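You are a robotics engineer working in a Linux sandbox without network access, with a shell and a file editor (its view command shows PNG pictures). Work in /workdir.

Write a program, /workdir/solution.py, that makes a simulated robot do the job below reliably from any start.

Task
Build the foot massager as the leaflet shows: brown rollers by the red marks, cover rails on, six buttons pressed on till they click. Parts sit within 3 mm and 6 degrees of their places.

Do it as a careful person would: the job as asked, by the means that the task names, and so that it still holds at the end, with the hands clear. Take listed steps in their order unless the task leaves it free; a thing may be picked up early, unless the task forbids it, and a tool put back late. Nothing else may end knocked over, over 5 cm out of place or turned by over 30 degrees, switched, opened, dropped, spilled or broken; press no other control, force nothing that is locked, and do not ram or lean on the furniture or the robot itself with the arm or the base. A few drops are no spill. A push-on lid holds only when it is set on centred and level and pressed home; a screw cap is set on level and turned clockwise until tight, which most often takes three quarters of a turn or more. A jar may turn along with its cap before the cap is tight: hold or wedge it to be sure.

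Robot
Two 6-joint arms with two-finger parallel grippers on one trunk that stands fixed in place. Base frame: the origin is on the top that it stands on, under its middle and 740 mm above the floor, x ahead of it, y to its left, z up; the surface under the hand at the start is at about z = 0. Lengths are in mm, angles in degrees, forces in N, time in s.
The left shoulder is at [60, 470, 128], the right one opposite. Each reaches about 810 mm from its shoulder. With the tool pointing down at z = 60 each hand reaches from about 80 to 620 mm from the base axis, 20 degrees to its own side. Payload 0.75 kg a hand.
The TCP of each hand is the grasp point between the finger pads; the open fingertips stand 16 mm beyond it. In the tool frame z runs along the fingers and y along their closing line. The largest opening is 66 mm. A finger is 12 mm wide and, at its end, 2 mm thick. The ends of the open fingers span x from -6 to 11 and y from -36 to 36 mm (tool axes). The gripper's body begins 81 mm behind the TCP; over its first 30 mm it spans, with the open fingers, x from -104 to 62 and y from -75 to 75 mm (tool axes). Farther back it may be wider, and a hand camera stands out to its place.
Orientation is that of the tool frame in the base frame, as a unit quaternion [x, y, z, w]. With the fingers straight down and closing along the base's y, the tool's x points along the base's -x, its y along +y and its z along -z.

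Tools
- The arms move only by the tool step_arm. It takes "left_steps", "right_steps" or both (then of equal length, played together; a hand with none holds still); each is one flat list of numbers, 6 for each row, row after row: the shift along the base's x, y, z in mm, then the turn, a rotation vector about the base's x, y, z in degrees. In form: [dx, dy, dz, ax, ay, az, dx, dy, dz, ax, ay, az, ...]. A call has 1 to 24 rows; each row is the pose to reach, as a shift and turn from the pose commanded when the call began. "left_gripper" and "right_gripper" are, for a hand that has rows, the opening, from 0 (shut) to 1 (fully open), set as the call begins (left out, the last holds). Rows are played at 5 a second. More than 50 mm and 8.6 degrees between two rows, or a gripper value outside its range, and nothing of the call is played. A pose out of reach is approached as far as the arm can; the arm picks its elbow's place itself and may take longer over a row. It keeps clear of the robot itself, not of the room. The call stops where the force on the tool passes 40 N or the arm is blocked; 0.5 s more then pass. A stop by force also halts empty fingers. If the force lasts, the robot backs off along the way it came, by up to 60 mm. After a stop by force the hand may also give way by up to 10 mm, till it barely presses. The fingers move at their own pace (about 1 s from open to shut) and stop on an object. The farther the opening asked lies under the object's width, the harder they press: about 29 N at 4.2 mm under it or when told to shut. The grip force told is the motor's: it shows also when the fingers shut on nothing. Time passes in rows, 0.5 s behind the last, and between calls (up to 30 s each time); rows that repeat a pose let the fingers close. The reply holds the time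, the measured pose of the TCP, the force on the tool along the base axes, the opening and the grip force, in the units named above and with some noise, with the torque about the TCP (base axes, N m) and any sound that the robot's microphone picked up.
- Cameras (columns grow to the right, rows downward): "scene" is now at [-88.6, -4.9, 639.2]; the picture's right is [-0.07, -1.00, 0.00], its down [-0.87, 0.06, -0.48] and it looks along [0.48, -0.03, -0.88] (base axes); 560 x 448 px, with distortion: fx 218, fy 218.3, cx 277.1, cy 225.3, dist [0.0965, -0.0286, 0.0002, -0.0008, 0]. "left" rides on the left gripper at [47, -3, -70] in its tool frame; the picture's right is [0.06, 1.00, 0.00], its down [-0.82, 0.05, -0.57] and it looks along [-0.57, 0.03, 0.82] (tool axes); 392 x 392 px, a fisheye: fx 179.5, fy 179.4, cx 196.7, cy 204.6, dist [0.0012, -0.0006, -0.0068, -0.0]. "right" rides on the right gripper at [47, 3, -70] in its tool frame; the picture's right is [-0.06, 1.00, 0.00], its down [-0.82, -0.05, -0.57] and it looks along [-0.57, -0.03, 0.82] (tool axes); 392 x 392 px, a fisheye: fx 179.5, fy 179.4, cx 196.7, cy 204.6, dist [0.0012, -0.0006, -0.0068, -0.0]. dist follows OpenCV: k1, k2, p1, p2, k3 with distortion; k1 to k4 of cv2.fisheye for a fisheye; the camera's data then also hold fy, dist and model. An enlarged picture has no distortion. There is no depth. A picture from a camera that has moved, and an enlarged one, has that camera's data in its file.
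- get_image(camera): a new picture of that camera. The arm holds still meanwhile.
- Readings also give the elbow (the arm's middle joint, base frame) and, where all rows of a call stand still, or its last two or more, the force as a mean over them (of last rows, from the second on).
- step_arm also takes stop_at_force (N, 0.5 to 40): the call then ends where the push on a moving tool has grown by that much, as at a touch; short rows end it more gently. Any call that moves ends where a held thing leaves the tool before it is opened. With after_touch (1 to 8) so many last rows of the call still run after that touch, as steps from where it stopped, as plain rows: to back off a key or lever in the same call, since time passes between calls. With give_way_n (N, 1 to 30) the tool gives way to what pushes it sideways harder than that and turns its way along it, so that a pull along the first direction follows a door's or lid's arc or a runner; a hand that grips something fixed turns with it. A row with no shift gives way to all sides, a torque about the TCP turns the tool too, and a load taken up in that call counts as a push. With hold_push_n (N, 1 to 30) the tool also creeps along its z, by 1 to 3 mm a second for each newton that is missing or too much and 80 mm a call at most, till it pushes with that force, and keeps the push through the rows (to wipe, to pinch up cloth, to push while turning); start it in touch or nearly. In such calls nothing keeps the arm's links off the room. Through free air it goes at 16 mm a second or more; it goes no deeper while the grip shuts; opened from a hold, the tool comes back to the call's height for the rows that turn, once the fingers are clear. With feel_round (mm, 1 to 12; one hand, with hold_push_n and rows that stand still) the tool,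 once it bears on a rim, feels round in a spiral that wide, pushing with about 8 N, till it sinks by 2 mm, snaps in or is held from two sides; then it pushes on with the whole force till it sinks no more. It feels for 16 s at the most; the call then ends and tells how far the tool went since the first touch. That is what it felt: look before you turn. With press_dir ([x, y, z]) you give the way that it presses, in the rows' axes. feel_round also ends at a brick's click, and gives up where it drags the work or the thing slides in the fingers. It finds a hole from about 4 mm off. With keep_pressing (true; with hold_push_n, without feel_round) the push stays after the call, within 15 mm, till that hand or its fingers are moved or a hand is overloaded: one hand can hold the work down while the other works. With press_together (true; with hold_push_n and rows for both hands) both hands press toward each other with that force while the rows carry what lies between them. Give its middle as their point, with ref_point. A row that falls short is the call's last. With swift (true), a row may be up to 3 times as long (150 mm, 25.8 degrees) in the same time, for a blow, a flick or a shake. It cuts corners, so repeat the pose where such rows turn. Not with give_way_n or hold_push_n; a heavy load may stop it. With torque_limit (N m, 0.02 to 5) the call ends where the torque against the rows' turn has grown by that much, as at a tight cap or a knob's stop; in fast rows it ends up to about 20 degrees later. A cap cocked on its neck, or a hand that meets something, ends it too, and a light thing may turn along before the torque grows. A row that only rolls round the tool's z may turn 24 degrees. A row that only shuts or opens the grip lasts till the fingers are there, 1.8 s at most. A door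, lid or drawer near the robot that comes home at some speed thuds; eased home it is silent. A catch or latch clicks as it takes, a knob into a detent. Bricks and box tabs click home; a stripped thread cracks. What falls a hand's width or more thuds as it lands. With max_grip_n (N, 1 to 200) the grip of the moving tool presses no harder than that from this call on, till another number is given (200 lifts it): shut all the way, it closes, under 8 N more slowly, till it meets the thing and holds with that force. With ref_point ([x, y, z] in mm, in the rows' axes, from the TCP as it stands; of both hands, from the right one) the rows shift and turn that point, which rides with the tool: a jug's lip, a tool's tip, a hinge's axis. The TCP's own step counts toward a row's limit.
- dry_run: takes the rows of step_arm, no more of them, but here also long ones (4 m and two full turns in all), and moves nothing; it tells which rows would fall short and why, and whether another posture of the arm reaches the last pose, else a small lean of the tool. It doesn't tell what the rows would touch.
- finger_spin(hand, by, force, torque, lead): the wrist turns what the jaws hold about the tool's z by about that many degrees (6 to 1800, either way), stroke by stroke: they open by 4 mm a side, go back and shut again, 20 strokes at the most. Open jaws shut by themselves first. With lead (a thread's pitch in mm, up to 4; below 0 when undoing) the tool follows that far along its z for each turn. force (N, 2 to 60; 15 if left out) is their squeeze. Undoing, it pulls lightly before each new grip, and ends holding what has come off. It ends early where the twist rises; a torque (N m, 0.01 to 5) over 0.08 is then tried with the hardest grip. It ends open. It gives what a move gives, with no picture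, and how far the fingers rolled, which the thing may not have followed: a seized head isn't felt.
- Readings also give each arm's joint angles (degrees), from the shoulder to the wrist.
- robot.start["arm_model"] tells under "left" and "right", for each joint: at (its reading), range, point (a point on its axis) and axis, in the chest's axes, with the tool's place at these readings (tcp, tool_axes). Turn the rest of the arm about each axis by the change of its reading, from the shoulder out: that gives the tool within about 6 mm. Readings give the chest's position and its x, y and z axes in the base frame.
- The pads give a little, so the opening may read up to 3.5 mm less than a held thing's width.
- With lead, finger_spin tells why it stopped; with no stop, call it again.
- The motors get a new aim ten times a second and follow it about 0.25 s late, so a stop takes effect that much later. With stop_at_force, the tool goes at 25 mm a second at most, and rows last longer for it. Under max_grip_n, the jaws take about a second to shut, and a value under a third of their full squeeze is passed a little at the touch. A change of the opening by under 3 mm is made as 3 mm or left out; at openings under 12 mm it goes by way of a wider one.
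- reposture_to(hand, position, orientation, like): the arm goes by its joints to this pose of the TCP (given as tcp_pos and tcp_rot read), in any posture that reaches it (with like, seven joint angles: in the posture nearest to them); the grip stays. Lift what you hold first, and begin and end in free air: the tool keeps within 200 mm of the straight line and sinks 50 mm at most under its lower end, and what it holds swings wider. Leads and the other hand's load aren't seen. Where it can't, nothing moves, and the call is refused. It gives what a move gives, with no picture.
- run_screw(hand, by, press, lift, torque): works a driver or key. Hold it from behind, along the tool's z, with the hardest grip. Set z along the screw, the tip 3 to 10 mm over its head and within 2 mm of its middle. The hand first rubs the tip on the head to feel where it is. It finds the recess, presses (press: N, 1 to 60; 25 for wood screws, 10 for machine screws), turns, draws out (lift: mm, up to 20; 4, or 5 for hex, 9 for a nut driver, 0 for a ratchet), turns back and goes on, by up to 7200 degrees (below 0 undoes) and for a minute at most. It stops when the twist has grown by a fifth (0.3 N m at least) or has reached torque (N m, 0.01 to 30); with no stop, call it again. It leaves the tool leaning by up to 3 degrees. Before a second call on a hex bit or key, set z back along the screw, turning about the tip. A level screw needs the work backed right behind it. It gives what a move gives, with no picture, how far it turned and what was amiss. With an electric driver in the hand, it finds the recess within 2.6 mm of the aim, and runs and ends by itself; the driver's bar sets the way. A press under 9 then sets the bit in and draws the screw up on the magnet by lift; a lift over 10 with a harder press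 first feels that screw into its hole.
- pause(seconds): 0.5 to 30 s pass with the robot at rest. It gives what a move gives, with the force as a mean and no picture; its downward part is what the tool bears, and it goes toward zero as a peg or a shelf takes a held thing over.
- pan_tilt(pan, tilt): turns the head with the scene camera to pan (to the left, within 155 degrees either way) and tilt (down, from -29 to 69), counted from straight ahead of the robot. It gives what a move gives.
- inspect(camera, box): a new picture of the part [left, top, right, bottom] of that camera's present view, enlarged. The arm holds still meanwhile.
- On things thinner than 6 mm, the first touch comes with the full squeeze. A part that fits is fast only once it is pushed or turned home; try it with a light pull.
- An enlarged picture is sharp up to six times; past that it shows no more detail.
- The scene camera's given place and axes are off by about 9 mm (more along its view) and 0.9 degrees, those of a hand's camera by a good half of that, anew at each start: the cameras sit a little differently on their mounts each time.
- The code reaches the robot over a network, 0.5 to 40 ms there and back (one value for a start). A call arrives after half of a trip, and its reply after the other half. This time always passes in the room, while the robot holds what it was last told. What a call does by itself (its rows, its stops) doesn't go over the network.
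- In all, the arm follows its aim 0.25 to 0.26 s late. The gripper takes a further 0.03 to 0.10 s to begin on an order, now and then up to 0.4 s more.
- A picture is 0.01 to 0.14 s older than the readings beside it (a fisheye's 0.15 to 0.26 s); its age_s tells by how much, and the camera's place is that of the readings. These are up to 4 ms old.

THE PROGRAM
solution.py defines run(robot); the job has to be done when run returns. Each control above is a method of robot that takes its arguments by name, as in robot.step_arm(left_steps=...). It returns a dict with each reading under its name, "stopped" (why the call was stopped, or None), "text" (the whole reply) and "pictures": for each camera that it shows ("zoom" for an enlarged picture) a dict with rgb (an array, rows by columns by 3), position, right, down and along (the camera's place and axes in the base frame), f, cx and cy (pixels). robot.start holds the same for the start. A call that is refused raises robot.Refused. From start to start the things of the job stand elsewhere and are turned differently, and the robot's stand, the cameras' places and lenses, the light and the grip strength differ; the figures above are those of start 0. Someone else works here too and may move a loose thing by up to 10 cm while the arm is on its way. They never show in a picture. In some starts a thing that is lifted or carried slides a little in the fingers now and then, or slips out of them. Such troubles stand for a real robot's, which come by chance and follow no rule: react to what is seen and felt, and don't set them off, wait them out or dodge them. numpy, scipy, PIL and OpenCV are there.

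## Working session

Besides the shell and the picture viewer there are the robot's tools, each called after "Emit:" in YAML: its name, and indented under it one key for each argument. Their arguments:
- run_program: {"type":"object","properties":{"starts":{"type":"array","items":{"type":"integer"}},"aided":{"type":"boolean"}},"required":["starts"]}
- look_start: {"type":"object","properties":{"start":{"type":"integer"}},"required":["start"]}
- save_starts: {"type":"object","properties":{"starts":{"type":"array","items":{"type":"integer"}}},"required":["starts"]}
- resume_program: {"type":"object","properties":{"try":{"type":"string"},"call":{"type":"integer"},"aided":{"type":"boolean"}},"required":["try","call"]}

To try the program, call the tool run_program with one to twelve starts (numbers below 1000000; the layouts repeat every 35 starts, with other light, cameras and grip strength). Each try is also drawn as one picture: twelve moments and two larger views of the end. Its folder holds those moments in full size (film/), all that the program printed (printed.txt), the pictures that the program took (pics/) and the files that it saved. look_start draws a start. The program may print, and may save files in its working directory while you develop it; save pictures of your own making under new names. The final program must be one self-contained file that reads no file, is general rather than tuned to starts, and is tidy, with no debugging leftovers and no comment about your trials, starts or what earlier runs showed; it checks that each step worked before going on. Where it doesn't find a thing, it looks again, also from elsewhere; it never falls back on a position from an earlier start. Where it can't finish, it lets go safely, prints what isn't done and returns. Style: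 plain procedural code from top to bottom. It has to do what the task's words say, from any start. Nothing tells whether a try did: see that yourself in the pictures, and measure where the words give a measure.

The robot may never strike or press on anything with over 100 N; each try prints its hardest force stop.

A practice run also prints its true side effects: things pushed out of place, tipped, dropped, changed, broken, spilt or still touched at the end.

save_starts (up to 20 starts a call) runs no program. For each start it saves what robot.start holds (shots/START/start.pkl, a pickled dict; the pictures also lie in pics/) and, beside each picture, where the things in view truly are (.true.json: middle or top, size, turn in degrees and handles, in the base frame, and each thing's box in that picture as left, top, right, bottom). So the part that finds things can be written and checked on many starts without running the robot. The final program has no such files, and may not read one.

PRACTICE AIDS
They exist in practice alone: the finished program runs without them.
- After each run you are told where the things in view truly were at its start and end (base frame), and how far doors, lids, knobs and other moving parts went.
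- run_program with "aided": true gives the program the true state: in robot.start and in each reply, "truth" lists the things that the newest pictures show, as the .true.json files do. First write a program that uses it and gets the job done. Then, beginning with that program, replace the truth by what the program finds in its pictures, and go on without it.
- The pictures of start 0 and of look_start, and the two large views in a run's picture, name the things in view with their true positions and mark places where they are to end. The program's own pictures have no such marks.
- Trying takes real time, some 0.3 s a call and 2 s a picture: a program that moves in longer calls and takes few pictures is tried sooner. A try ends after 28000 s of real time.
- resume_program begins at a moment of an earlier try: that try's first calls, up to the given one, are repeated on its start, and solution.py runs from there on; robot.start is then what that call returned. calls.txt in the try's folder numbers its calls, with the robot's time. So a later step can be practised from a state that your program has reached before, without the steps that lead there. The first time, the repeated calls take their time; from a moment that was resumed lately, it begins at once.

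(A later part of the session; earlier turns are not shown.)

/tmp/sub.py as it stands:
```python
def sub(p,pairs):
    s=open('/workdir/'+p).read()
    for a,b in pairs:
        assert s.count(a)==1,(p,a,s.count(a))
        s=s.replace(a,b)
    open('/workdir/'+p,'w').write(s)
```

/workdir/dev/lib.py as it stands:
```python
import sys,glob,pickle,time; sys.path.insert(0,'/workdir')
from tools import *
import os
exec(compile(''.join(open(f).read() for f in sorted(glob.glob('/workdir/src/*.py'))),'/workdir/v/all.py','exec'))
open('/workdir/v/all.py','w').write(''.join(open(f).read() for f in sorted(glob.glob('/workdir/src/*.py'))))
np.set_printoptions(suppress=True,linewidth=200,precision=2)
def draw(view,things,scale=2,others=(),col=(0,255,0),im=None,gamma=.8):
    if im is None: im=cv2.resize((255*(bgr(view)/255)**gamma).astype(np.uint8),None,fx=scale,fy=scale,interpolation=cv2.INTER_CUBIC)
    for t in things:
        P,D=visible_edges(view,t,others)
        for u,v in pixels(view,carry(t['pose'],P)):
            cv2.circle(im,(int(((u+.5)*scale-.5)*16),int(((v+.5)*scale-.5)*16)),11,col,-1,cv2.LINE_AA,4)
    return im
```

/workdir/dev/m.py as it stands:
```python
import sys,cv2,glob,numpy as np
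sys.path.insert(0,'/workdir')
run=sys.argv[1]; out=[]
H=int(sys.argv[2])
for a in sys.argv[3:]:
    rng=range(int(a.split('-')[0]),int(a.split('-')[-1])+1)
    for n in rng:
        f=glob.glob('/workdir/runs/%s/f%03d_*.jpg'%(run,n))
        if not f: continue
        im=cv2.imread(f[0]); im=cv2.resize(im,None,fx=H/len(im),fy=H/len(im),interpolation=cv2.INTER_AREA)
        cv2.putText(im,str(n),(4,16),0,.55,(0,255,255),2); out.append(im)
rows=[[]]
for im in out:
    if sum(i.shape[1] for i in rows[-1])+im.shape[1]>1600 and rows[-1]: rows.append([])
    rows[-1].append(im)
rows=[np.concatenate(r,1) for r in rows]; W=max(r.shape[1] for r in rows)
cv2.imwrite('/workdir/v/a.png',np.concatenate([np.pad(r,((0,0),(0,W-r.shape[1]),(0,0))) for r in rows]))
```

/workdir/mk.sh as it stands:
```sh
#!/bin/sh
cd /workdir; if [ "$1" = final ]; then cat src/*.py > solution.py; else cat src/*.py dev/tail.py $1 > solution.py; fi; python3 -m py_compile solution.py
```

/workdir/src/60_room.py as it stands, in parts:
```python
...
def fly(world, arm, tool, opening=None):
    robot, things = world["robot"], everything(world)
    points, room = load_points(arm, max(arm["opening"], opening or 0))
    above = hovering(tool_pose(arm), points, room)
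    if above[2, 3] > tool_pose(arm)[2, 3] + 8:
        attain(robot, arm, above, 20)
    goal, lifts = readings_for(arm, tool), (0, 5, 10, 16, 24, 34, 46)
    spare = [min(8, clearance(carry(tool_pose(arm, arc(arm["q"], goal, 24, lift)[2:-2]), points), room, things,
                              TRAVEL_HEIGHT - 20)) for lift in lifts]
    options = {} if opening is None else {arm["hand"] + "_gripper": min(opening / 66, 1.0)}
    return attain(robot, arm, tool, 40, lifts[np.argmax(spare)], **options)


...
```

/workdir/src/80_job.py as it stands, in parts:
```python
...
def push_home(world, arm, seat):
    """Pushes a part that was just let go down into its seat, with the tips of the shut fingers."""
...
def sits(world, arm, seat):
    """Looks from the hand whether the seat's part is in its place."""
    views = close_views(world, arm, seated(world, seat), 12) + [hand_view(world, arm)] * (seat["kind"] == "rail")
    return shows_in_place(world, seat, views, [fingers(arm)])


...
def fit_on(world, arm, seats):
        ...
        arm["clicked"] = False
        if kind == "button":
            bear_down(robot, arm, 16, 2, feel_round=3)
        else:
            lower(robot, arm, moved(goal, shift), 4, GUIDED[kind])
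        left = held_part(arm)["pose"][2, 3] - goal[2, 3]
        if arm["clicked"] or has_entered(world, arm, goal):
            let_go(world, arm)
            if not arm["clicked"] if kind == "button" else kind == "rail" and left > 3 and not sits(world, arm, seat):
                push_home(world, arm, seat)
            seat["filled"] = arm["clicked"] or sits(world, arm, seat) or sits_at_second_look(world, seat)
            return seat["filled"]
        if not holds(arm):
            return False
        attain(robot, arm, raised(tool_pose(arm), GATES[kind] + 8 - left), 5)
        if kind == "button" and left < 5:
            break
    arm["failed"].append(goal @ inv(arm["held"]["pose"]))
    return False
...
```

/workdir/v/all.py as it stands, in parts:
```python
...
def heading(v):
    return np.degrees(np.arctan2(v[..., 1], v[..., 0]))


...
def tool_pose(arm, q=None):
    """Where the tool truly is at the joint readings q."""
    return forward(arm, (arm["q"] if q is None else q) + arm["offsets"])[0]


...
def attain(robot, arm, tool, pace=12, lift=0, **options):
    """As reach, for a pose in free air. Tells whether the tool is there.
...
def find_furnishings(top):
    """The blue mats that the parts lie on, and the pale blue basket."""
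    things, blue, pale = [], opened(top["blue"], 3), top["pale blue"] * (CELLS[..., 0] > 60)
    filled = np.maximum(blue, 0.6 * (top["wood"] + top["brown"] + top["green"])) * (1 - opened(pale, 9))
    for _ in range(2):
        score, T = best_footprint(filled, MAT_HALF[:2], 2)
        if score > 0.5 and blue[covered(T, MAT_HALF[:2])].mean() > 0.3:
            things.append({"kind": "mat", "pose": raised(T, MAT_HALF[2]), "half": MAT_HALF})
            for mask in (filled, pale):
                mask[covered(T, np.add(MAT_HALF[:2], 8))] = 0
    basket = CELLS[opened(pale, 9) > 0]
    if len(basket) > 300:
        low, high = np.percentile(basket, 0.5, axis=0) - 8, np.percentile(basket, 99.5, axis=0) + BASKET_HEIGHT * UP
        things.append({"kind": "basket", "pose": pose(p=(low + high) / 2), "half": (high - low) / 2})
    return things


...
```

```bash
cd /workdir && python3 - <<'EOF'
import sys; sys.path.insert(0,'/tmp')
from sub import sub
sub('src/80_job.py',[
('''            if not arm["clicked"] if kind == "button" else kind == "rail" and left > 3 and not sits(world, arm, seat):
                push_home(world, arm, seat)
''','''            if kind == "button" and not arm["clicked"] or kind == "rail" and left > 3 and not sits(world, arm, seat):
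                push_home(world, arm, seat)
'''),
])
sub('src/60_room.py',[
('''    if above[2, 3] > tool_pose(arm)[2, 3] + 8:
        attain(robot, arm, above, 20)
''','''    for _ in range(2):
        if above[2, 3] > tool_pose(arm)[2, 3] + 8:
            attain(robot, arm, above, 20)
'''),
])
EOF
./mk.sh
```

```text
(no output)
```

Emit:
run_program:
  starts: [48,89,59,66]

```text
start 48: the program ran to its end; ended at 1411 s after 901 calls; force stops 0; side effects: none; picture: runs/024_start48/film.png
truly, at the start (base frame, mm): roller frame middle [293.0, -7.0, 29.0], turned 179.0 degrees; smooth foot roller middle [392.0, 270.0, 23.0], turned -95.0 degrees; ribbed foot roller middle [232.0, 297.0, 23.0], turned -54.0 degrees; knobbed foot roller middle [458.0, 264.0, 23.0], turned -95.0 degrees; ribbed foot roller middle [325.0, 276.0, 23.0], turned -95.0 degrees; smooth foot roller middle [323.0, -200.0, 23.0], turned -90.0 degrees; ribbed foot roller middle [455.0, -200.0, 23.0], turned -90.0 degrees; knobbed foot roller middle [170.0, -252.0, 19.0], turned -15.0 degrees; ribbed foot roller middle [389.0, -200.0, 23.0], turned -90.0 degrees; cover rail middle [366.0, 353.0, 14.0], turned -95.0 degrees; cover rail middle [370.0, 404.0, 14.0], turned -95.0 degrees; cover rail middle [355.0, -281.0, 14.0], turned -90.0 degrees; wooden button middle [166.0, -338.0, 9.0], turned -147.0 degrees; wooden button middle [280.0, -333.0, 17.0], turned -90.0 degrees; wooden button middle [330.0, -333.0, 17.0], turned -90.0 degrees; wooden button middle [380.0, -333.0, 17.0], turned -90.0 degrees
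truly, at the end (base frame, mm): roller frame middle [292.0, -7.0, 29.0], turned 179.0 degrees; smooth foot roller middle [237.0, 63.0, 31.0], turned 179.0 degrees; ribbed foot roller middle [348.0, 15.0, 31.0], turned -1.0 degrees; knobbed foot roller middle [348.0, -30.0, 31.0], turned -1.0 degrees; ribbed foot roller middle [238.0, 16.0, 31.0], turned -1.0 degrees; smooth foot roller middle [349.0, 61.0, 31.0], turned -1.0 degrees; ribbed foot roller middle [348.0, -76.0, 31.0], turned 179.0 degrees; knobbed foot roller middle [237.0, -30.0, 31.0], turned 180.0 degrees; ribbed foot roller middle [237.0, -75.0, 31.0], turned 0.0 degrees; cover rail middle [292.0, -6.0, 42.0], turned 179.0 degrees; cover rail middle [403.0, -8.0, 42.0], turned -1.0 degrees; cover rail middle [182.0, -6.0, 42.0], turned 0.0 degrees; wooden button middle [166.0, -338.0, 9.0], turned -147.0 degrees; wooden button middle [280.0, -333.0, 17.0], turned -90.0 degrees; wooden button middle [330.0, -333.0, 17.0], turned -90.0 degrees; wooden button middle [380.0, -333.0, 17.0], turned -90.0 degrees
                                                                                                                                                                                                                                                                                                                                                                                                                                                                                                                                                                                                                                                                                                                                                                                                                                                                                                                                                                                                                                                                                                                                                                                                                                                                                                                                                          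                                                                                                                                                                                                                                                                                                                                                                                                                                                                                                                                                                                                                                                                                                                                                                                                                                                                                                                                                                                                                                                      
left: ['smooth', 'ribbed', 'ribbed', 'green', 'green', 'ribbed', 'ribbed', 'rail', 'rail', 'rail', 'button', 'button', 'button', 'button', 'button', 'button'] real 865 s, cpu 292

start 89: the program ran to its end; ended at 848 s after 650 calls; force stops 0; side effects: none; picture: runs/024_start89/film.png
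truly, at the start (base frame, mm): roller frame middle [333.0, 2.0, 29.0], turned -10.0 degrees; smooth foot roller middle [378.0, 210.0, 23.0], turned -90.0 degrees; ribbed foot roller middle [246.0, 210.0, 23.0], turned -90.0 degrees; knobbed foot roller middle [444.0, 211.0, 23.0], turned -90.0 degrees; ribbed foot roller middle [312.0, 210.0, 23.0], turned -90.0 degrees; smooth foot roller middle [323.0, -250.0, 23.0], turned -90.0 degrees; ribbed foot roller middle [455.0, -250.0, 23.0], turned -90.0 degrees; knobbed foot roller middle [178.0, -238.0, 20.0], turned 13.0 degrees; ribbed foot roller middle [389.0, -250.0, 23.0], turned -90.0 degrees; cover rail middle [343.0, 291.0, 14.0], turned -90.0 degrees; cover rail middle [334.0, 365.0, 13.0], turned -107.0 degrees; cover rail middle [355.0, -331.0, 14.0], turned -90.0 degrees; wooden button middle [162.0, -389.0, 9.0], turned -14.0 degrees; wooden button middle [256.0, -435.0, 9.0], turned -162.0 degrees; wooden button middle [330.0, -383.0, 17.0], turned -90.0 degrees; wooden button middle [368.0, -411.0, 12.0], turned -148.0 degrees
truly, at the end (base frame, mm): roller frame middle [333.0, 2.0, 29.0], turned -11.0 degrees; smooth foot roller middle [375.0, -75.0, 31.0], turned 169.0 degrees; ribbed foot roller middle [400.0, 60.0, 31.0], turned -11.0 degrees; knobbed foot roller middle [283.0, 34.0, 31.0], turned 169.0 degrees; ribbed foot roller middle [292.0, 80.0, 31.0], turned -11.0 degrees; smooth foot roller middle [266.0, -56.0, 31.0], turned -11.0 degrees; ribbed foot roller middle [384.0, -31.0, 31.0], turned 169.0 degrees; knobbed foot roller middle [393.0, 14.0, 31.0], turned 169.0 degrees; ribbed foot roller middle [274.0, -11.0, 31.0], turned -11.0 degrees; cover rail middle [224.0, 23.0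, 42.0], turned 170.0 degrees; cover rail middle [334.0, 365.0, 13.0], turned -107.0 degrees; cover rail middle [333.0, 1.0, 42.0], turned -11.0 degrees; wooden button middle [162.0, -389.0, 9.0], turned -14.0 degrees; wooden button middle [256.0, -435.0, 9.0], turned -162.0 degrees; wooden button middle [330.0, -383.0, 17.0], turned -90.0 degrees; wooden button middle [368.0, -411.0, 12.0], turned -147.0 degrees
ton
                                                                                                                                                                                                                                                                                                                                                                                                                                                                                                                                                                                                                                                                                                                                                                                                                                                                                                                                                                                                                                                                                                                                                                                                                                                                                                                                                                                                                                                                                                                                                                                                                                                                                                                                                                                                                                                                                                                                                                                                                                                           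                                                                                                                                                                                                                                                                                                                                                                                                                                     
left: ['rail', 'button', 'button', 'button', 'button', 'button', 'button'] real 534 s, cpu 143

start 59: the program ran to its end; ended at 826 s after 508 calls; force stops 0; side effects: none; picture: runs/024_start59/film.png
truly, at the start (base frame, mm): roller frame middle [302.0, 58.0, 29.0], turned -86.0 degrees; smooth foot roller middle [375.0, 276.0, 23.0], turned -87.0 degrees; ribbed foot roller middle [243.0, 270.0, 23.0], turned -87.0 degrees; knobbed foot roller middle [470.0, 251.0, 24.0], turned -78.0 degrees; ribbed foot roller middle [309.0, 273.0, 23.0], turned -87.0 degrees; smooth foot roller middle [323.0, -200.0, 23.0], turned -90.0 degrees; ribbed foot roller middle [455.0, -200.0, 23.0], turned -90.0 degrees; knobbed foot roller middle [171.0, -200.0, 19.0], turned -21.0 degrees; ribbed foot roller middle [389.0, -164.0, 23.0], turned -91.0 degrees; cover rail middle [337.0, 355.0, 14.0], turned -87.0 degrees; cover rail middle [335.0, 406.0, 14.0], turned -87.0 degrees; cover rail middle [355.0, -281.0, 14.0], turned -90.0 degrees; wooden button middle [85.0, -343.0, 9.0], turned 136.0 degrees; wooden button middle [273.0, -383.0, 9.0], turned 175.0 degrees; wooden button middle [330.0, -333.0, 17.0], turned -90.0 degrees; wooden button middle [380.0, -333.0, 17.0], turned -90.0 degrees
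truly, at the end (base frame, mm): roller frame middle [302.0, 58.0, 29.0], turned -86.0 degrees; smooth foot roller middle [231.0, 108.0, 31.0], turned -86.0 degrees; ribbed foot roller middle [368.0, 118.0, 31.0], turned -86.0 degrees; knobbed foot roller middle [322.0, 114.0, 31.0], turned -86.0 degrees; ribbed foot roller middle [277.0, 111.0, 31.0], turned -86.0 degrees; smooth foot roller middle [236.0, -2.0, 31.0], turned -86.0 degrees; ribbed foot roller middle [731.0, -241.0, 15.0], turned -91.0 degrees; knobbed foot roller middle [328.0, 3.0, 31.0], turned 93.0 degrees; ribbed foot roller middle [283.0, 1.0, 31.0], turned -86.0 degrees; cover rail middle [337.0, 355.0, 14.0], turned -87.0 degrees; cover rail middle [335.0, 406.0, 14.0], turned -87.0 degrees; cover rail middle [355.0, -281.0, 14.0], turned -90.0 degrees; wooden button middle [85.0, -343.0, 9.0], turned 136.0 degrees; wooden button middle [273.0, -383.0, 9.0], turned 175.0 degrees; wooden button middle [330.0, -333.0, 17.0], turned -90.0 degrees; wooden button middle [380.0, -333.0, 17.0], turned -90.0 degrees
                                                                                                                                                                                                                                                                                                                                                                                                                                                                                                                                                                                                                                                                                                                                                                                                                                                                                                                                                                                                                                                                                                                                                                                                                                                                                                                                                 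                                                                                                                                                                                                                                                                                                                                                                                                                                                                                                                                                                                                                                                                                                                                                                                                                                                                                                                                                                                                                                                                                                                         
left: ['ribbed', 'rail', 'rail', 'rail', 'button', 'button', 'button', 'button', 'button', 'button'] real 569 s, cpu 213

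start 66: the program ran to its end; ended at 1674 s after 1062 calls; force stops 0; side effects: none; picture: runs/024_start66/film.png
truly, at the start (base frame, mm): roller frame middle [296.0, 22.0, 29.0], turned -88.0 degrees; smooth foot roller middle [373.0, 272.0, 23.0], turned -92.0 degrees; ribbed foot roller middle [239.0, 246.0, 23.0], turned -94.0 degrees; knobbed foot roller middle [439.0, 269.0, 23.0], turned -92.0 degrees; ribbed foot roller middle [307.0, 275.0, 23.0], turned -92.0 degrees; smooth foot roller middle [323.0, -200.0, 23.0], turned -90.0 degrees; ribbed foot roller middle [455.0, -200.0, 23.0], turned -90.0 degrees; knobbed foot roller middle [102.0, -228.0, 16.0], turned -152.0 degrees; ribbed foot roller middle [389.0, -200.0, 23.0], turned -90.0 degrees; cover rail middle [342.0, 355.0, 14.0], turned -92.0 degrees; cover rail middle [344.0, 405.0, 14.0], turned -92.0 degrees; cover rail middle [355.0, -281.0, 14.0], turned -90.0 degrees; wooden button middle [145.0, -371.0, 9.0], turned 124.0 degrees; wooden button middle [177.0, -338.0, 9.0], turned 13.0 degrees; wooden button middle [351.0, -384.0, 9.0], turned 171.0 degrees; wooden button middle [393.0, -361.0, 12.0], turned 1.0 degrees
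truly, at the end (base frame, mm): roller frame middle [295.0, 20.0, 29.0], turned -88.0 degrees; smooth foot roller middle [224.0, 74.0, 31.0], turned -88.0 degrees; ribbed foot roller middle [362.0, 77.0, 31.0], turned -88.0 degrees; knobbed foot roller middle [317.0, 76.0, 31.0], turned 92.0 degrees; ribbed foot roller middle [270.0, 76.0, 31.0], turned -88.0 degrees; smooth foot roller middle [228.0, -37.0, 31.0], turned -88.0 degrees; ribbed foot roller middle [366.0, -32.0, 31.0], turned 92.0 degrees; knobbed foot roller middle [319.0, -33.0, 31.0], turned -88.0 degrees; ribbed foot roller middle [273.0, -37.0, 31.0], turned -88.0 degrees; cover rail middle [291.0, 131.0, 42.0], turned -88.0 degrees; cover rail middle [295.0, 21.0, 42.0], turned -88.0 degrees; cover rail middle [299.0, -91.0, 42.0], turned -88.0 degrees; wooden button middle [384.0, 135.0, 57.0], turned -49.0 degrees; wooden button middle [388.0, 24.0, 57.0], turned 174.0 degrees; wooden button middle [198.0, 128.0, 57.0], turned 77.0 degrees; wooden button middle [202.0, 17.0, 57.0], turned 151.0 degrees
   0.   -0.  ] agr 1.28
[1062 1671s] review 17
The massager is built.
                                                                                                                                                                                                                                                                                                                                                                                                                                                                                                                                                                                                                                                                                                                                                                                                                                                                                                                                                                                                                                                                                                                                                                                                                                                                                  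                                                                                                                                                                                                                                                                                                                                                                                                                                                                                                                                                                                                                                                                                                                                                                                                                                                                                                                                                                                                                                                                                                                                                                                                              
left: [] real 900 s, cpu 181
```

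```bash
cd /workdir && cat > dev/bad.sh <<'EOF'
#!/bin/sh
# only the unusual lines of runs
for r in "$@"; do echo "== $r"; grep "STOPPED\|EMPTY\|-> None\|-> False\|held False\|sits False\|entered False\|NOT FOUND\|survey False\|press False\|Traceback\|Error\|thud\|calibrate False\|NOTE\|PUSH\|SECOND\|SOUGHT\|VISIT\|review" /workdir/runs/$r/printed.txt | sed 's/  */ /g; s/\[ /[/g' | cut -c1-${W:-100} | head -${N:-200}; done
EOF
N=45 dev/bad.sh 024_start48; N=30 dev/bad.sh 024_start89 024_start59;  N=40 dev/bad.sh 024_start66
```

```text
== 024_start48
[29 59s] f009_frame NOT FOUND
[274 415s] line_up -> None
[274 415s] fit_on -> False
[279 426s] EMPTY HAND (114.6 23.8 25.5|-120 85)
[280 427s] EMPTY HAND (115.5 24.5 25.3|-120 85)
[282 432s] set_down -> False False
[422 641s] review 8
[517 745s] entered False [-2.16 -0.59 21.24 -0.03 -0.15 -0.05]
[604 840s] attain -> False [-0.02 -0.36 -6.49 0.65 0.32 -0.14] [6.71 -9.37 1.07]
[615 846s] f150_frame NOT FOUND
[615 846s] survey False [('rai', 179, -5), ('but', 167, -338), ('but', 331, -331), ('but', 281, -331
[617 854s] VISIT [373.15 63.25 30.4 ] left
[619 854s] SECOND LOOK smooth False
[620 856s] VISIT [373.15 17.75 30.4 ] left
[622 856s] SECOND LOOK ribbed False
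[623 859s] VISIT [261.85 17.75 30.4 ] left
[625 859s] f157_frame NOT FOUND
[625 859s] SECOND LOOK ribbed False
[627 868s] VISIT [373.15 -27.75 30.4 ] right
[629 868s] SECOND LOOK green False
[630 870s] VISIT [261.85 -27.75 30.4 ] right
[632 870s] f161_frame NOT FOUND
[632 870s] SECOND LOOK green False
[633 873s] VISIT [373.15 -73.25 30.4 ] right
[635 873s] f163_frame NOT FOUND
[635 873s] SECOND LOOK ribbed False
[636 875s] VISIT [261.85 -73.25 30.4 ] right
[638 875s] f165_frame NOT FOUND
[638 875s] SECOND LOOK ribbed False
[639 878s] VISIT [428.8 -5. 41.5] right
[642 878s] f167_frame NOT FOUND
[642 878s] SECOND LOOK rail False
[643 880s] VISIT [317.5 -5. 41.5] right
[646 880s] f169_frame NOT FOUND
[646 880s] SECOND LOOK rail False
[647 883s] VISIT [206.2 -5. 41.5] right
[650 883s] f171_frame NOT FOUND
[650 883s] SECOND LOOK rail False
[650 883s] review 1
[657 889s] f172_frame NOT FOUND
[657 889s] survey False [('rai', 179, -5), ('but', 167, -338), ('but', 331, -331), ('but', 281, -331
[658 896s] VISIT [317.5 -5. 30. ] right
[663 907s] VISIT [467.5 125. 0. ] left
[666 915s] VISIT [467.5 -135. 0. ] right
[670 927s] VISIT [167.5 125. 0. ] left
== 024_start89
[11 17s] f002_frame NOT FOUND
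[19 34s] f006_frame NOT FOUND
[266 424s] line_up -> None
[266 424s] fit_on -> False
[310 496s] entered False [0.82 0.27 13.58 -0.52 -1.8 0.67]
[422 639s] review 8
[464 687s] entered False [3.25 0.5 21.56 -0.09 -0.7 0.37]
== 024_start59
[159 244s] entered False [0.31 0.12 7.72 -7.14 -0.57 0.59]
[270 404s] take -> None
[372 557s] STOPPED stopped in row 6 (right hand): the held thing left the tool; the commanded pose i
[372 557s] EMPTY HAND (457.4 -204.0 101.8|89 83)
[372 557s] attain -> False [-0.92 -0.24 -3.42 -0.21 0.14 -0.72] [0.32 0.11 -3.36]
[373 560s] EMPTY HAND (377.0 2.3 101.8|94 83)
[373 560s] held False (4.8 0.3 4.6|180 97) open 0.0
[373 560s] line_up -> None
[373 560s] fit_on -> False
[373 560s] set_down -> False False
[382 578s] take -> None
[391 597s] take -> None
[400 616s] take -> None
[409 634s] take -> None
[418 650s] take -> None
[427 666s] take -> None
[436 685s] take -> None
[445 704s] take -> None
[454 721s] take -> None
[463 740s] take -> None
[473 759s] take -> None
[482 780s] take -> None
[492 800s] take -> None
[501 820s] take -> None
== 024_start66
[38 84s] attain -> False [-0.68 0.6 -6.06 -0.41 0.36 0.01] [2.56 4.42 -1.35]
[159 243s] entered False [0.1 0.3 8.4 -8.29 -0.19 0.43]
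[402 596s] review 8
[568 776s] VISIT [225.26 -34.01 33.02] right
[572 776s] SECOND LOOK smooth True
[574 784s] VISIT [269.21 77.91 32.36] left
[578 784s] SECOND LOOK ribbed True
[578 784s] review 11
[653 924s] STOPPED stopped in row 5 (right hand): the held thing left the tool; the commanded pose i
[653 924s] EMPTY HAND (114.1 95.6 73.3|120 67)
[654 926s] EMPTY HAND (113.7 95.6 73.2|120 67)
[656 930s] set_down -> False False
[921 1417s] press False [5.64 4.13 0.3 ] [-2.11 -4.75 -1.32]
[922 1417s] entered False [3.56 2.65 9.03 1.68 -0.35 -0.95]
[923 1420s] fit_on -> False
[1062 1671s] review 17
```

```bash
cd /workdir && grep -n "f14[89]\|f15[0-5]\|^\[60[0-9] " runs/024_start48/printed.txt | cut -c1-150; echo; tail -22 runs/024_start89/printed.txt | cut -c1-170 | grep -v "^ *$"; echo; grep -A9 "^\[373 .*set_down" runs/024_start59/printed.txt | cut -c1-170; python3 dev/m.py 024_start48 330 150-155
```

```text
300:[599 832s]     f148_rail (3.0 1.1 9.9|180 96) moved [-0.03  0.07 -0.1  -0.41  1.61 -0.3 ] agr 0.92
303:[604 840s]   attain -> False [-0.02 -0.36 -6.49  0.65  0.32 -0.14] [ 6.71 -9.37  1.07]
304:[607 840s]    f149_rail (405.5 -6.2 42.4|-91 91) moved [ 1.89  1.28  0.85  0.57  0.25 -0.07] agr 0.97
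305:[607 840s]   sits True
306:[607 840s]  fit_on -> True
307:[615 846s]   f150_frame NOT FOUND
309:[616 846s]  f151_smooth (373.5 62.4 30.8|-180 95) moved [ 0.37 -0.86  0.44  0.06 -5.48  0.14] agr 0.57
311:[619 854s]   f152_frame (316.3 -6.3 0.7|180 90) moved [-1.2  -1.29  0.74  0.18  0.12 -0.33] agr 0.34 sh 0.50
313:[619 854s]  f153_smooth (262.5 64.0 30.0|180 95) moved [ 0.62  0.76 -0.37  0.01 -4.95 -0.29] agr 0.53
314:[619 854s]  f154_ribbed (374.0 15.4 35.5|179 89) moved [ 0.87 -2.32  5.07 -0.01  0.74 -0.61] agr 0.52
316:[622 856s]   f155_frame (315.8 -6.0 0.7|180 90) moved [-1.69 -0.97  0.69  0.26 -0.35 -0.19] agr 0.38 sh 0.51

[596 781s] survey True [('rai', 339, 373), ('but', 370, -407), ('but', 253, -429), ('but', 329, -379), ('but', 429, -379), ('but', 160, -384), ('but', 481, -379)]
[602 781s]  f133_frame (334.0 6.1 -1.6|-10 90) moved [ 4.01 -1.38 -1.57 -0.02 -0.23  1.55] agr 0.75 sh 0.82
[602 781s] survey True [('rai', 339, 373), ('but', 370, -407), ('but', 253, -429), ('but', 429, -379), ('but', 329, -379), ('but', 160, -384), ('but', 481, -379)]
[608 781s]  f134_frame (334.0 6.1 -1.6|-10 90) moved [ 3.99 -1.38 -1.55 -0.07 -0.22  1.52] agr 0.75 sh 0.82
[608 781s] survey True [('rai', 339, 373), ('but', 253, -429), ('but', 370, -407), ('but', 329, -379), ('but', 429, -379), ('but', 160, -384), ('but', 481, -379)]
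[614 781s]  f135_frame (334.0 6.1 -1.6|-10 90) moved [ 4.02 -1.4  -1.59 -0.01 -0.24  1.55] agr 0.75 sh 0.82
[614 781s] survey True [('rai', 339, 373), ('but', 253, -429), ('but', 370, -407), ('but', 329, -379), ('but', 429, -379), ('but', 481, -379), ('but', 160, -384)]
[620 781s]  f136_frame (334.0 6.1 -1.6|-10 90) moved [ 4.03 -1.39 -1.6  -0.02 -0.24  1.55] agr 0.75 sh 0.82
[620 781s] survey True [('rai', 339, 373), ('but', 370, -407), ('but', 329, -379), ('but', 253, -429), ('but', 429, -379), ('but', 481, -379), ('but', 160, -381)]
[626 781s]  f137_frame (334.0 6.1 -1.6|-10 90) moved [ 3.99 -1.4  -1.56  0.01 -0.23  1.55] agr 0.75 sh 0.83
[626 781s] survey True [('rai', 339, 373), ('but', 329, -379), ('but', 370, -407), ('but', 253, -429), ('but', 429, -379), ('but', 481, -379), ('but', 160, -384)]
[632 781s]  f138_frame (334.0 6.1 -1.5|-10 90) moved [ 3.97 -1.38 -1.52 -0.04 -0.23  1.54] agr 0.75 sh 0.82
[632 781s] survey True [('rai', 339, 373), ('but', 370, -407), ('but', 253, -429), ('but', 329, -379), ('but', 429, -379), ('but', 481, -379), ('but', 160, -384)]
[638 781s]  f139_frame (334.0 6.1 -1.5|-10 90) moved [ 3.98 -1.37 -1.54 -0.03 -0.22  1.54] agr 0.75 sh 0.82
[638 781s] survey True [('rai', 339, 373), ('but', 370, -407), ('but', 253, -429), ('but', 329, -379), ('but', 429, -379), ('but', 160, -381), ('but', 481, -379)]
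[644 781s]  f140_frame (334.0 6.1 -1.5|-10 90) moved [ 3.98 -1.4  -1.54  0.   -0.23  1.56] agr 0.75 sh 0.82
[644 781s] survey True [('rai', 339, 373), ('but', 370, -407), ('but', 329, -379), ('but', 429, -379), ('but', 253, -429), ('but', 160, -381), ('but', 481, -379)]
[650 781s]  f141_frame (334.0 6.1 -1.5|-10 90) moved [ 3.95 -1.38 -1.51 -0.03 -0.23  1.54] agr 0.75 sh 0.83
[650 781s] survey True [('rai', 339, 373), ('but', 370, -407), ('but', 329, -379), ('but', 160, -381), ('but', 429, -379), ('but', 253, -429), ('but', 481, -379)]
Not done; these parts are not in their places: cover rail, button, button, button, button, button, button
left: ['rail', 'button', 'button', 'button', 'button', 'button', 'button'] real 534 s, cpu 143

[373 560s]  set_down -> False False
[380 564s]  f087_frame (306.0 58.4 -0.2|-86 90) moved [ 8.54 -1.61 -0.17  0.02 -0.02  1.98] agr 0.79 sh 0.74
[380 564s] survey True [('rai', 338, 358), ('rai', 336, 411), ('rai', 361, -280), ('rib', 5, 555), ('rib', 285, 555), ('rib', 537, 117), ('rib', 40, 552), ('smo', 25, -45
[380 564s]  TAKE ribbed (285.2 555.3 15.7|99 90)
[382 578s]   f088_ribbed (289.3 562.0 15.7|91 86) moved [ 4.1   6.74 -0.01  4.06  0.8  -8.17] agr 0.16
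[382 578s]  take -> None
[389 583s]  f089_frame (306.0 58.4 -0.1|-86 90) moved [ 8.54 -1.61 -0.14  0.02 -0.01  1.97] agr 0.79 sh 0.75
[389 583s] survey True [('rai', 338, 358), ('rai', 336, 411), ('rai', 361, -280), ('rib', 5, 555), ('rib', 40, 552), ('rib', 535, 117), ('rib', 282, 557), ('smo', 25, -45
[389 583s]  TAKE ribbed (282.7 557.8 15.7|99 90)
[391 597s]   f090_ribbed (288.2 558.9 15.5|92 82) moved [ 5.53  1.15 -0.23  8.    1.17 -6.61] agr 0.15
```

View /workdir/v/a.png

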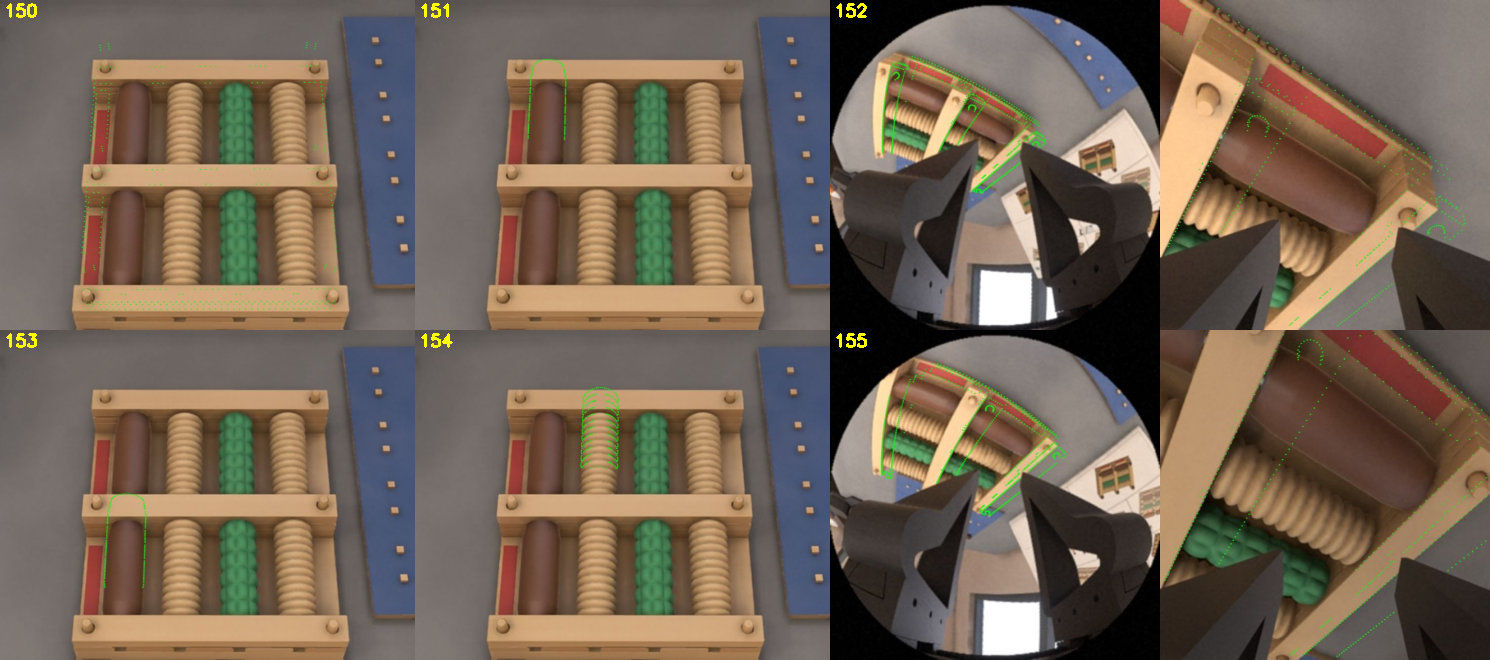

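```bash
cd /workdir && ls runs/024_start59/film runs/024_start59/pics | head -20; cat > dev/q1.py <<'EOF'
import sys; sys.path.insert(0,'/workdir/dev')
from lib import *
rec,W=pickle.load(open('/workdir/runs/024_start89/log.pkl','rb'))
for t in W['furnishings']: print(t['kind'],t['pose'][:3,3],heading(t['pose'][:3,0]),t['half'])
print([(p['kind'],p['pose'][:3,3],heading(p['pose'][:3,0])) for p in W['loose']][:1])
EOF
python3 dev/q1.py; python3 - <<'EOF'
import glob,cv2,numpy as np,json
def last(run):
    fs=sorted(glob.glob('/workdir/runs/%s/pics/*scene.png'%run)); return cv2.imread(fs[-1])
cv2.imwrite('/workdir/v/a.png',cv2.resize(np.concatenate([last('024_start59'),last('024_start89')],1),None,fx=1.4,fy=1.4,interpolation=cv2.INTER_CUBIC))
EOF
```

```text
runs/024_start59/film:
00_0s.png
01_38s.png
02_96s.png
03_142s.png
04_207s.png
05_319s.png
06_430s.png
07_601s.png
08_653s.png
09_709s.png
10_786s.png
11_826s.png

runs/024_start59/pics:
000_left.json
000_left.png
000_right.json
000_right.png
000_scene.json
leaflet [616.8  -86.   132.36] 0.0 [  3. 214. 153.]
mat [ 352.5 -290.     4. ] 0.0 (145, 105, 4)
mat [342.5 260.    4. ] 0.0 (145, 105, 4)
basket [494.75 508.5   42.  ] 0.0 [192.75  89.    50.  ]
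[('rail', array([339.14, 373.2 ,   6.  ]), np.float64(165.0))]
```

View /workdir/v/a.png

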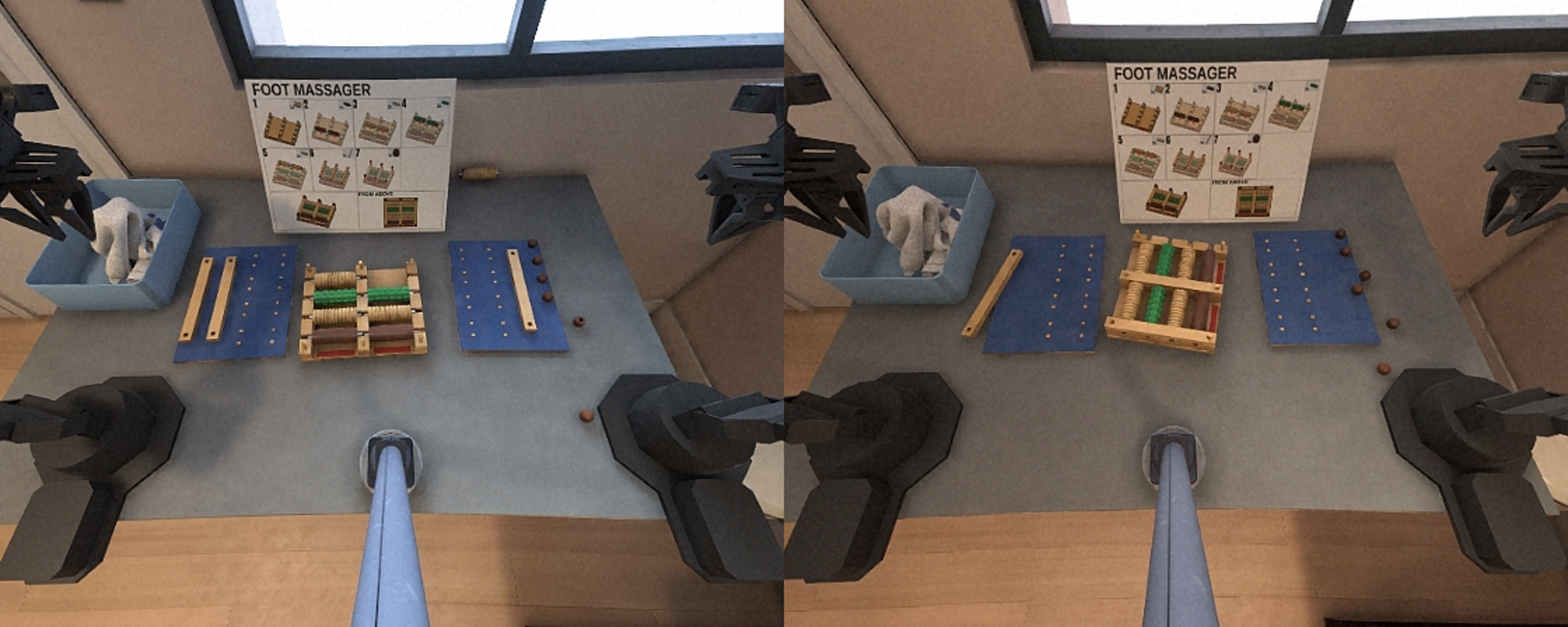

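```bash
cd /workdir && ls runs/024_start59/pics | sed -n 7,24p | tr '\n' ' '; head -9 runs/024_start59/calls.txt; cat runs/024_start59/pics/003_zoom.json | tr -d '\n ' | cut -c1-500; echo; cat runs/024_start59/pics/002_scene.json 2>/dev/null | tr -d '\n ' | cut -c1-500; grep -n "def " tools.py
```

```text
005_scene.json 005_scene.png 006_zoom.json 006_zoom.png 007_zoom.json 007_zoom.png 008_zoom.json 008_zoom.png 009_zoom.json 009_zoom.png 010_zoom.json 010_zoom.png 013_left.json 013_left.png 015_left.json 015_left.png 018_left.json 018_left.png 1 1.3 s pan_tilt
2 5.4 s step_arm
3 8.3 s step_arm
4 8.3 s get_image
5 8.5 s inspect
6 8.5 s inspect
7 8.6 s inspect
8 8.6 s inspect
9 9.1 s inspect

2:def montage(ims, cols, scale=1):
10:def pics(run, tagf=None):
17:def bgr(p): return np.ascontiguousarray(p['rgb'][:,:,::-1])
18:def plot(panels, name='v/a.png', W=1500, H=200):cat: runs/024_start59/pics/003_zoom.json: No such file or directory
```

```bash
cd /workdir && cat runs/024_start59/pics/006_zoom.json | tr -d '\n ' | cut -c1-500; echo; cat runs/024_start59/pics/005_scene.json | tr -d '\n ' | cut -c1-500; echo; for r in runs/021_* runs/024_*; do echo $r $(ls $r/pics/*scene.png | wc -l) $(ls $r/pics/*.png | wc -l) $(grep -c "survey " $r/printed.txt); done; python3 -c "
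import pickle
rec,W=pickle.load(open('runs/024_start59/log.pkl','rb')); print({k:v for k,v in rec[0][1][0].items() if k!='rgb'}); S=pickle.load(open('shots/0/start.pkl','rb')); print({k:v for k,v in S['pictures']['scene'].items() if k!='rgb'})"; du -sh runs; df -h . | tail -1
```

```text
{"position":[-86.9,-0.1,640.6],"right":[-0.0004,-1.0,0.0],"down":[-0.8653,0.0004,-0.5013],"along":[0.5013,-0.0002,-0.8653],"f":758.1,"cx":40.2,"cy":376.7,"age_s":0.028}

{"position":[-86.9,-0.1,640.6],"right":[-0.0004,-1.0,0.0],"down":[-0.8653,0.0003,-0.5013],"along":[0.5013,-0.0002,-0.8653],"f":246.0,"cx":277.1,"cy":225.3,"fy":246.4,"dist":[0.0965,-0.0286,0.0002,-0.0008,0],"model":"radial","age_s":0.028}

runs/021_start39 22 390 9
runs/021_start43 22 361 9
runs/021_start47 18 355 9
runs/021_start54 18 341 14
runs/021_start61 21 367 11
runs/021_start67 17 317 7
runs/024_start48 25 408 23
runs/024_start59 20 235 19
runs/024_start66 17 358 7
runs/024_start89 23 302 21
{'position': array([-8.690e+01, -1.000e-01,  6.406e+02]), 'right': array([-4.e-04, -1.e+00,  0.e+00]), 'down': array([-8.653e-01,  4.000e-04, -5.013e-01]), 'along': array([ 5.013e-01, -2.000e-04, -8.653e-01]), 'f': 1210.7, 'cx': 379.7, 'cy': 246.0, 'age_s': 0.04, 'pose': array([[-4.23180010e-04, -8.65280116e-01,  5.01288481e-01,
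        -8.69000000e+01],
       [-9.99999910e-01,  3.73051736e-04, -2.00255395e-04,
        -1.00000000e-01],
       [-1.37295268e-05, -5.01288521e-01, -8.65280197e-01,
         6.40600000e+02],
       [ 0.00000000e+00,  0.00000000e+00,  0.00000000e+00,
         1.00000000e+00]])}
{'position': array([-88.6,  -4.9, 639.2]), 'right': array([-0.0686, -0.9976,  0.    ]), 'down': array([-0.8731,  0.06  , -0.4838]), 'along': array([ 0.4827, -0.0332, -0.8752]), 'f': 218.0, 'cx': 277.1, 'cy': 225.3, 'fy': 218.3, 'dist': array([ 0.0965, -0.0286,  0.0002, -0.0008,  0.    ]), 'model': 'radial', 'age_s': 0.045}
3.3G	runs
/dev/vda        252G  5.0G   77G   7% /
```

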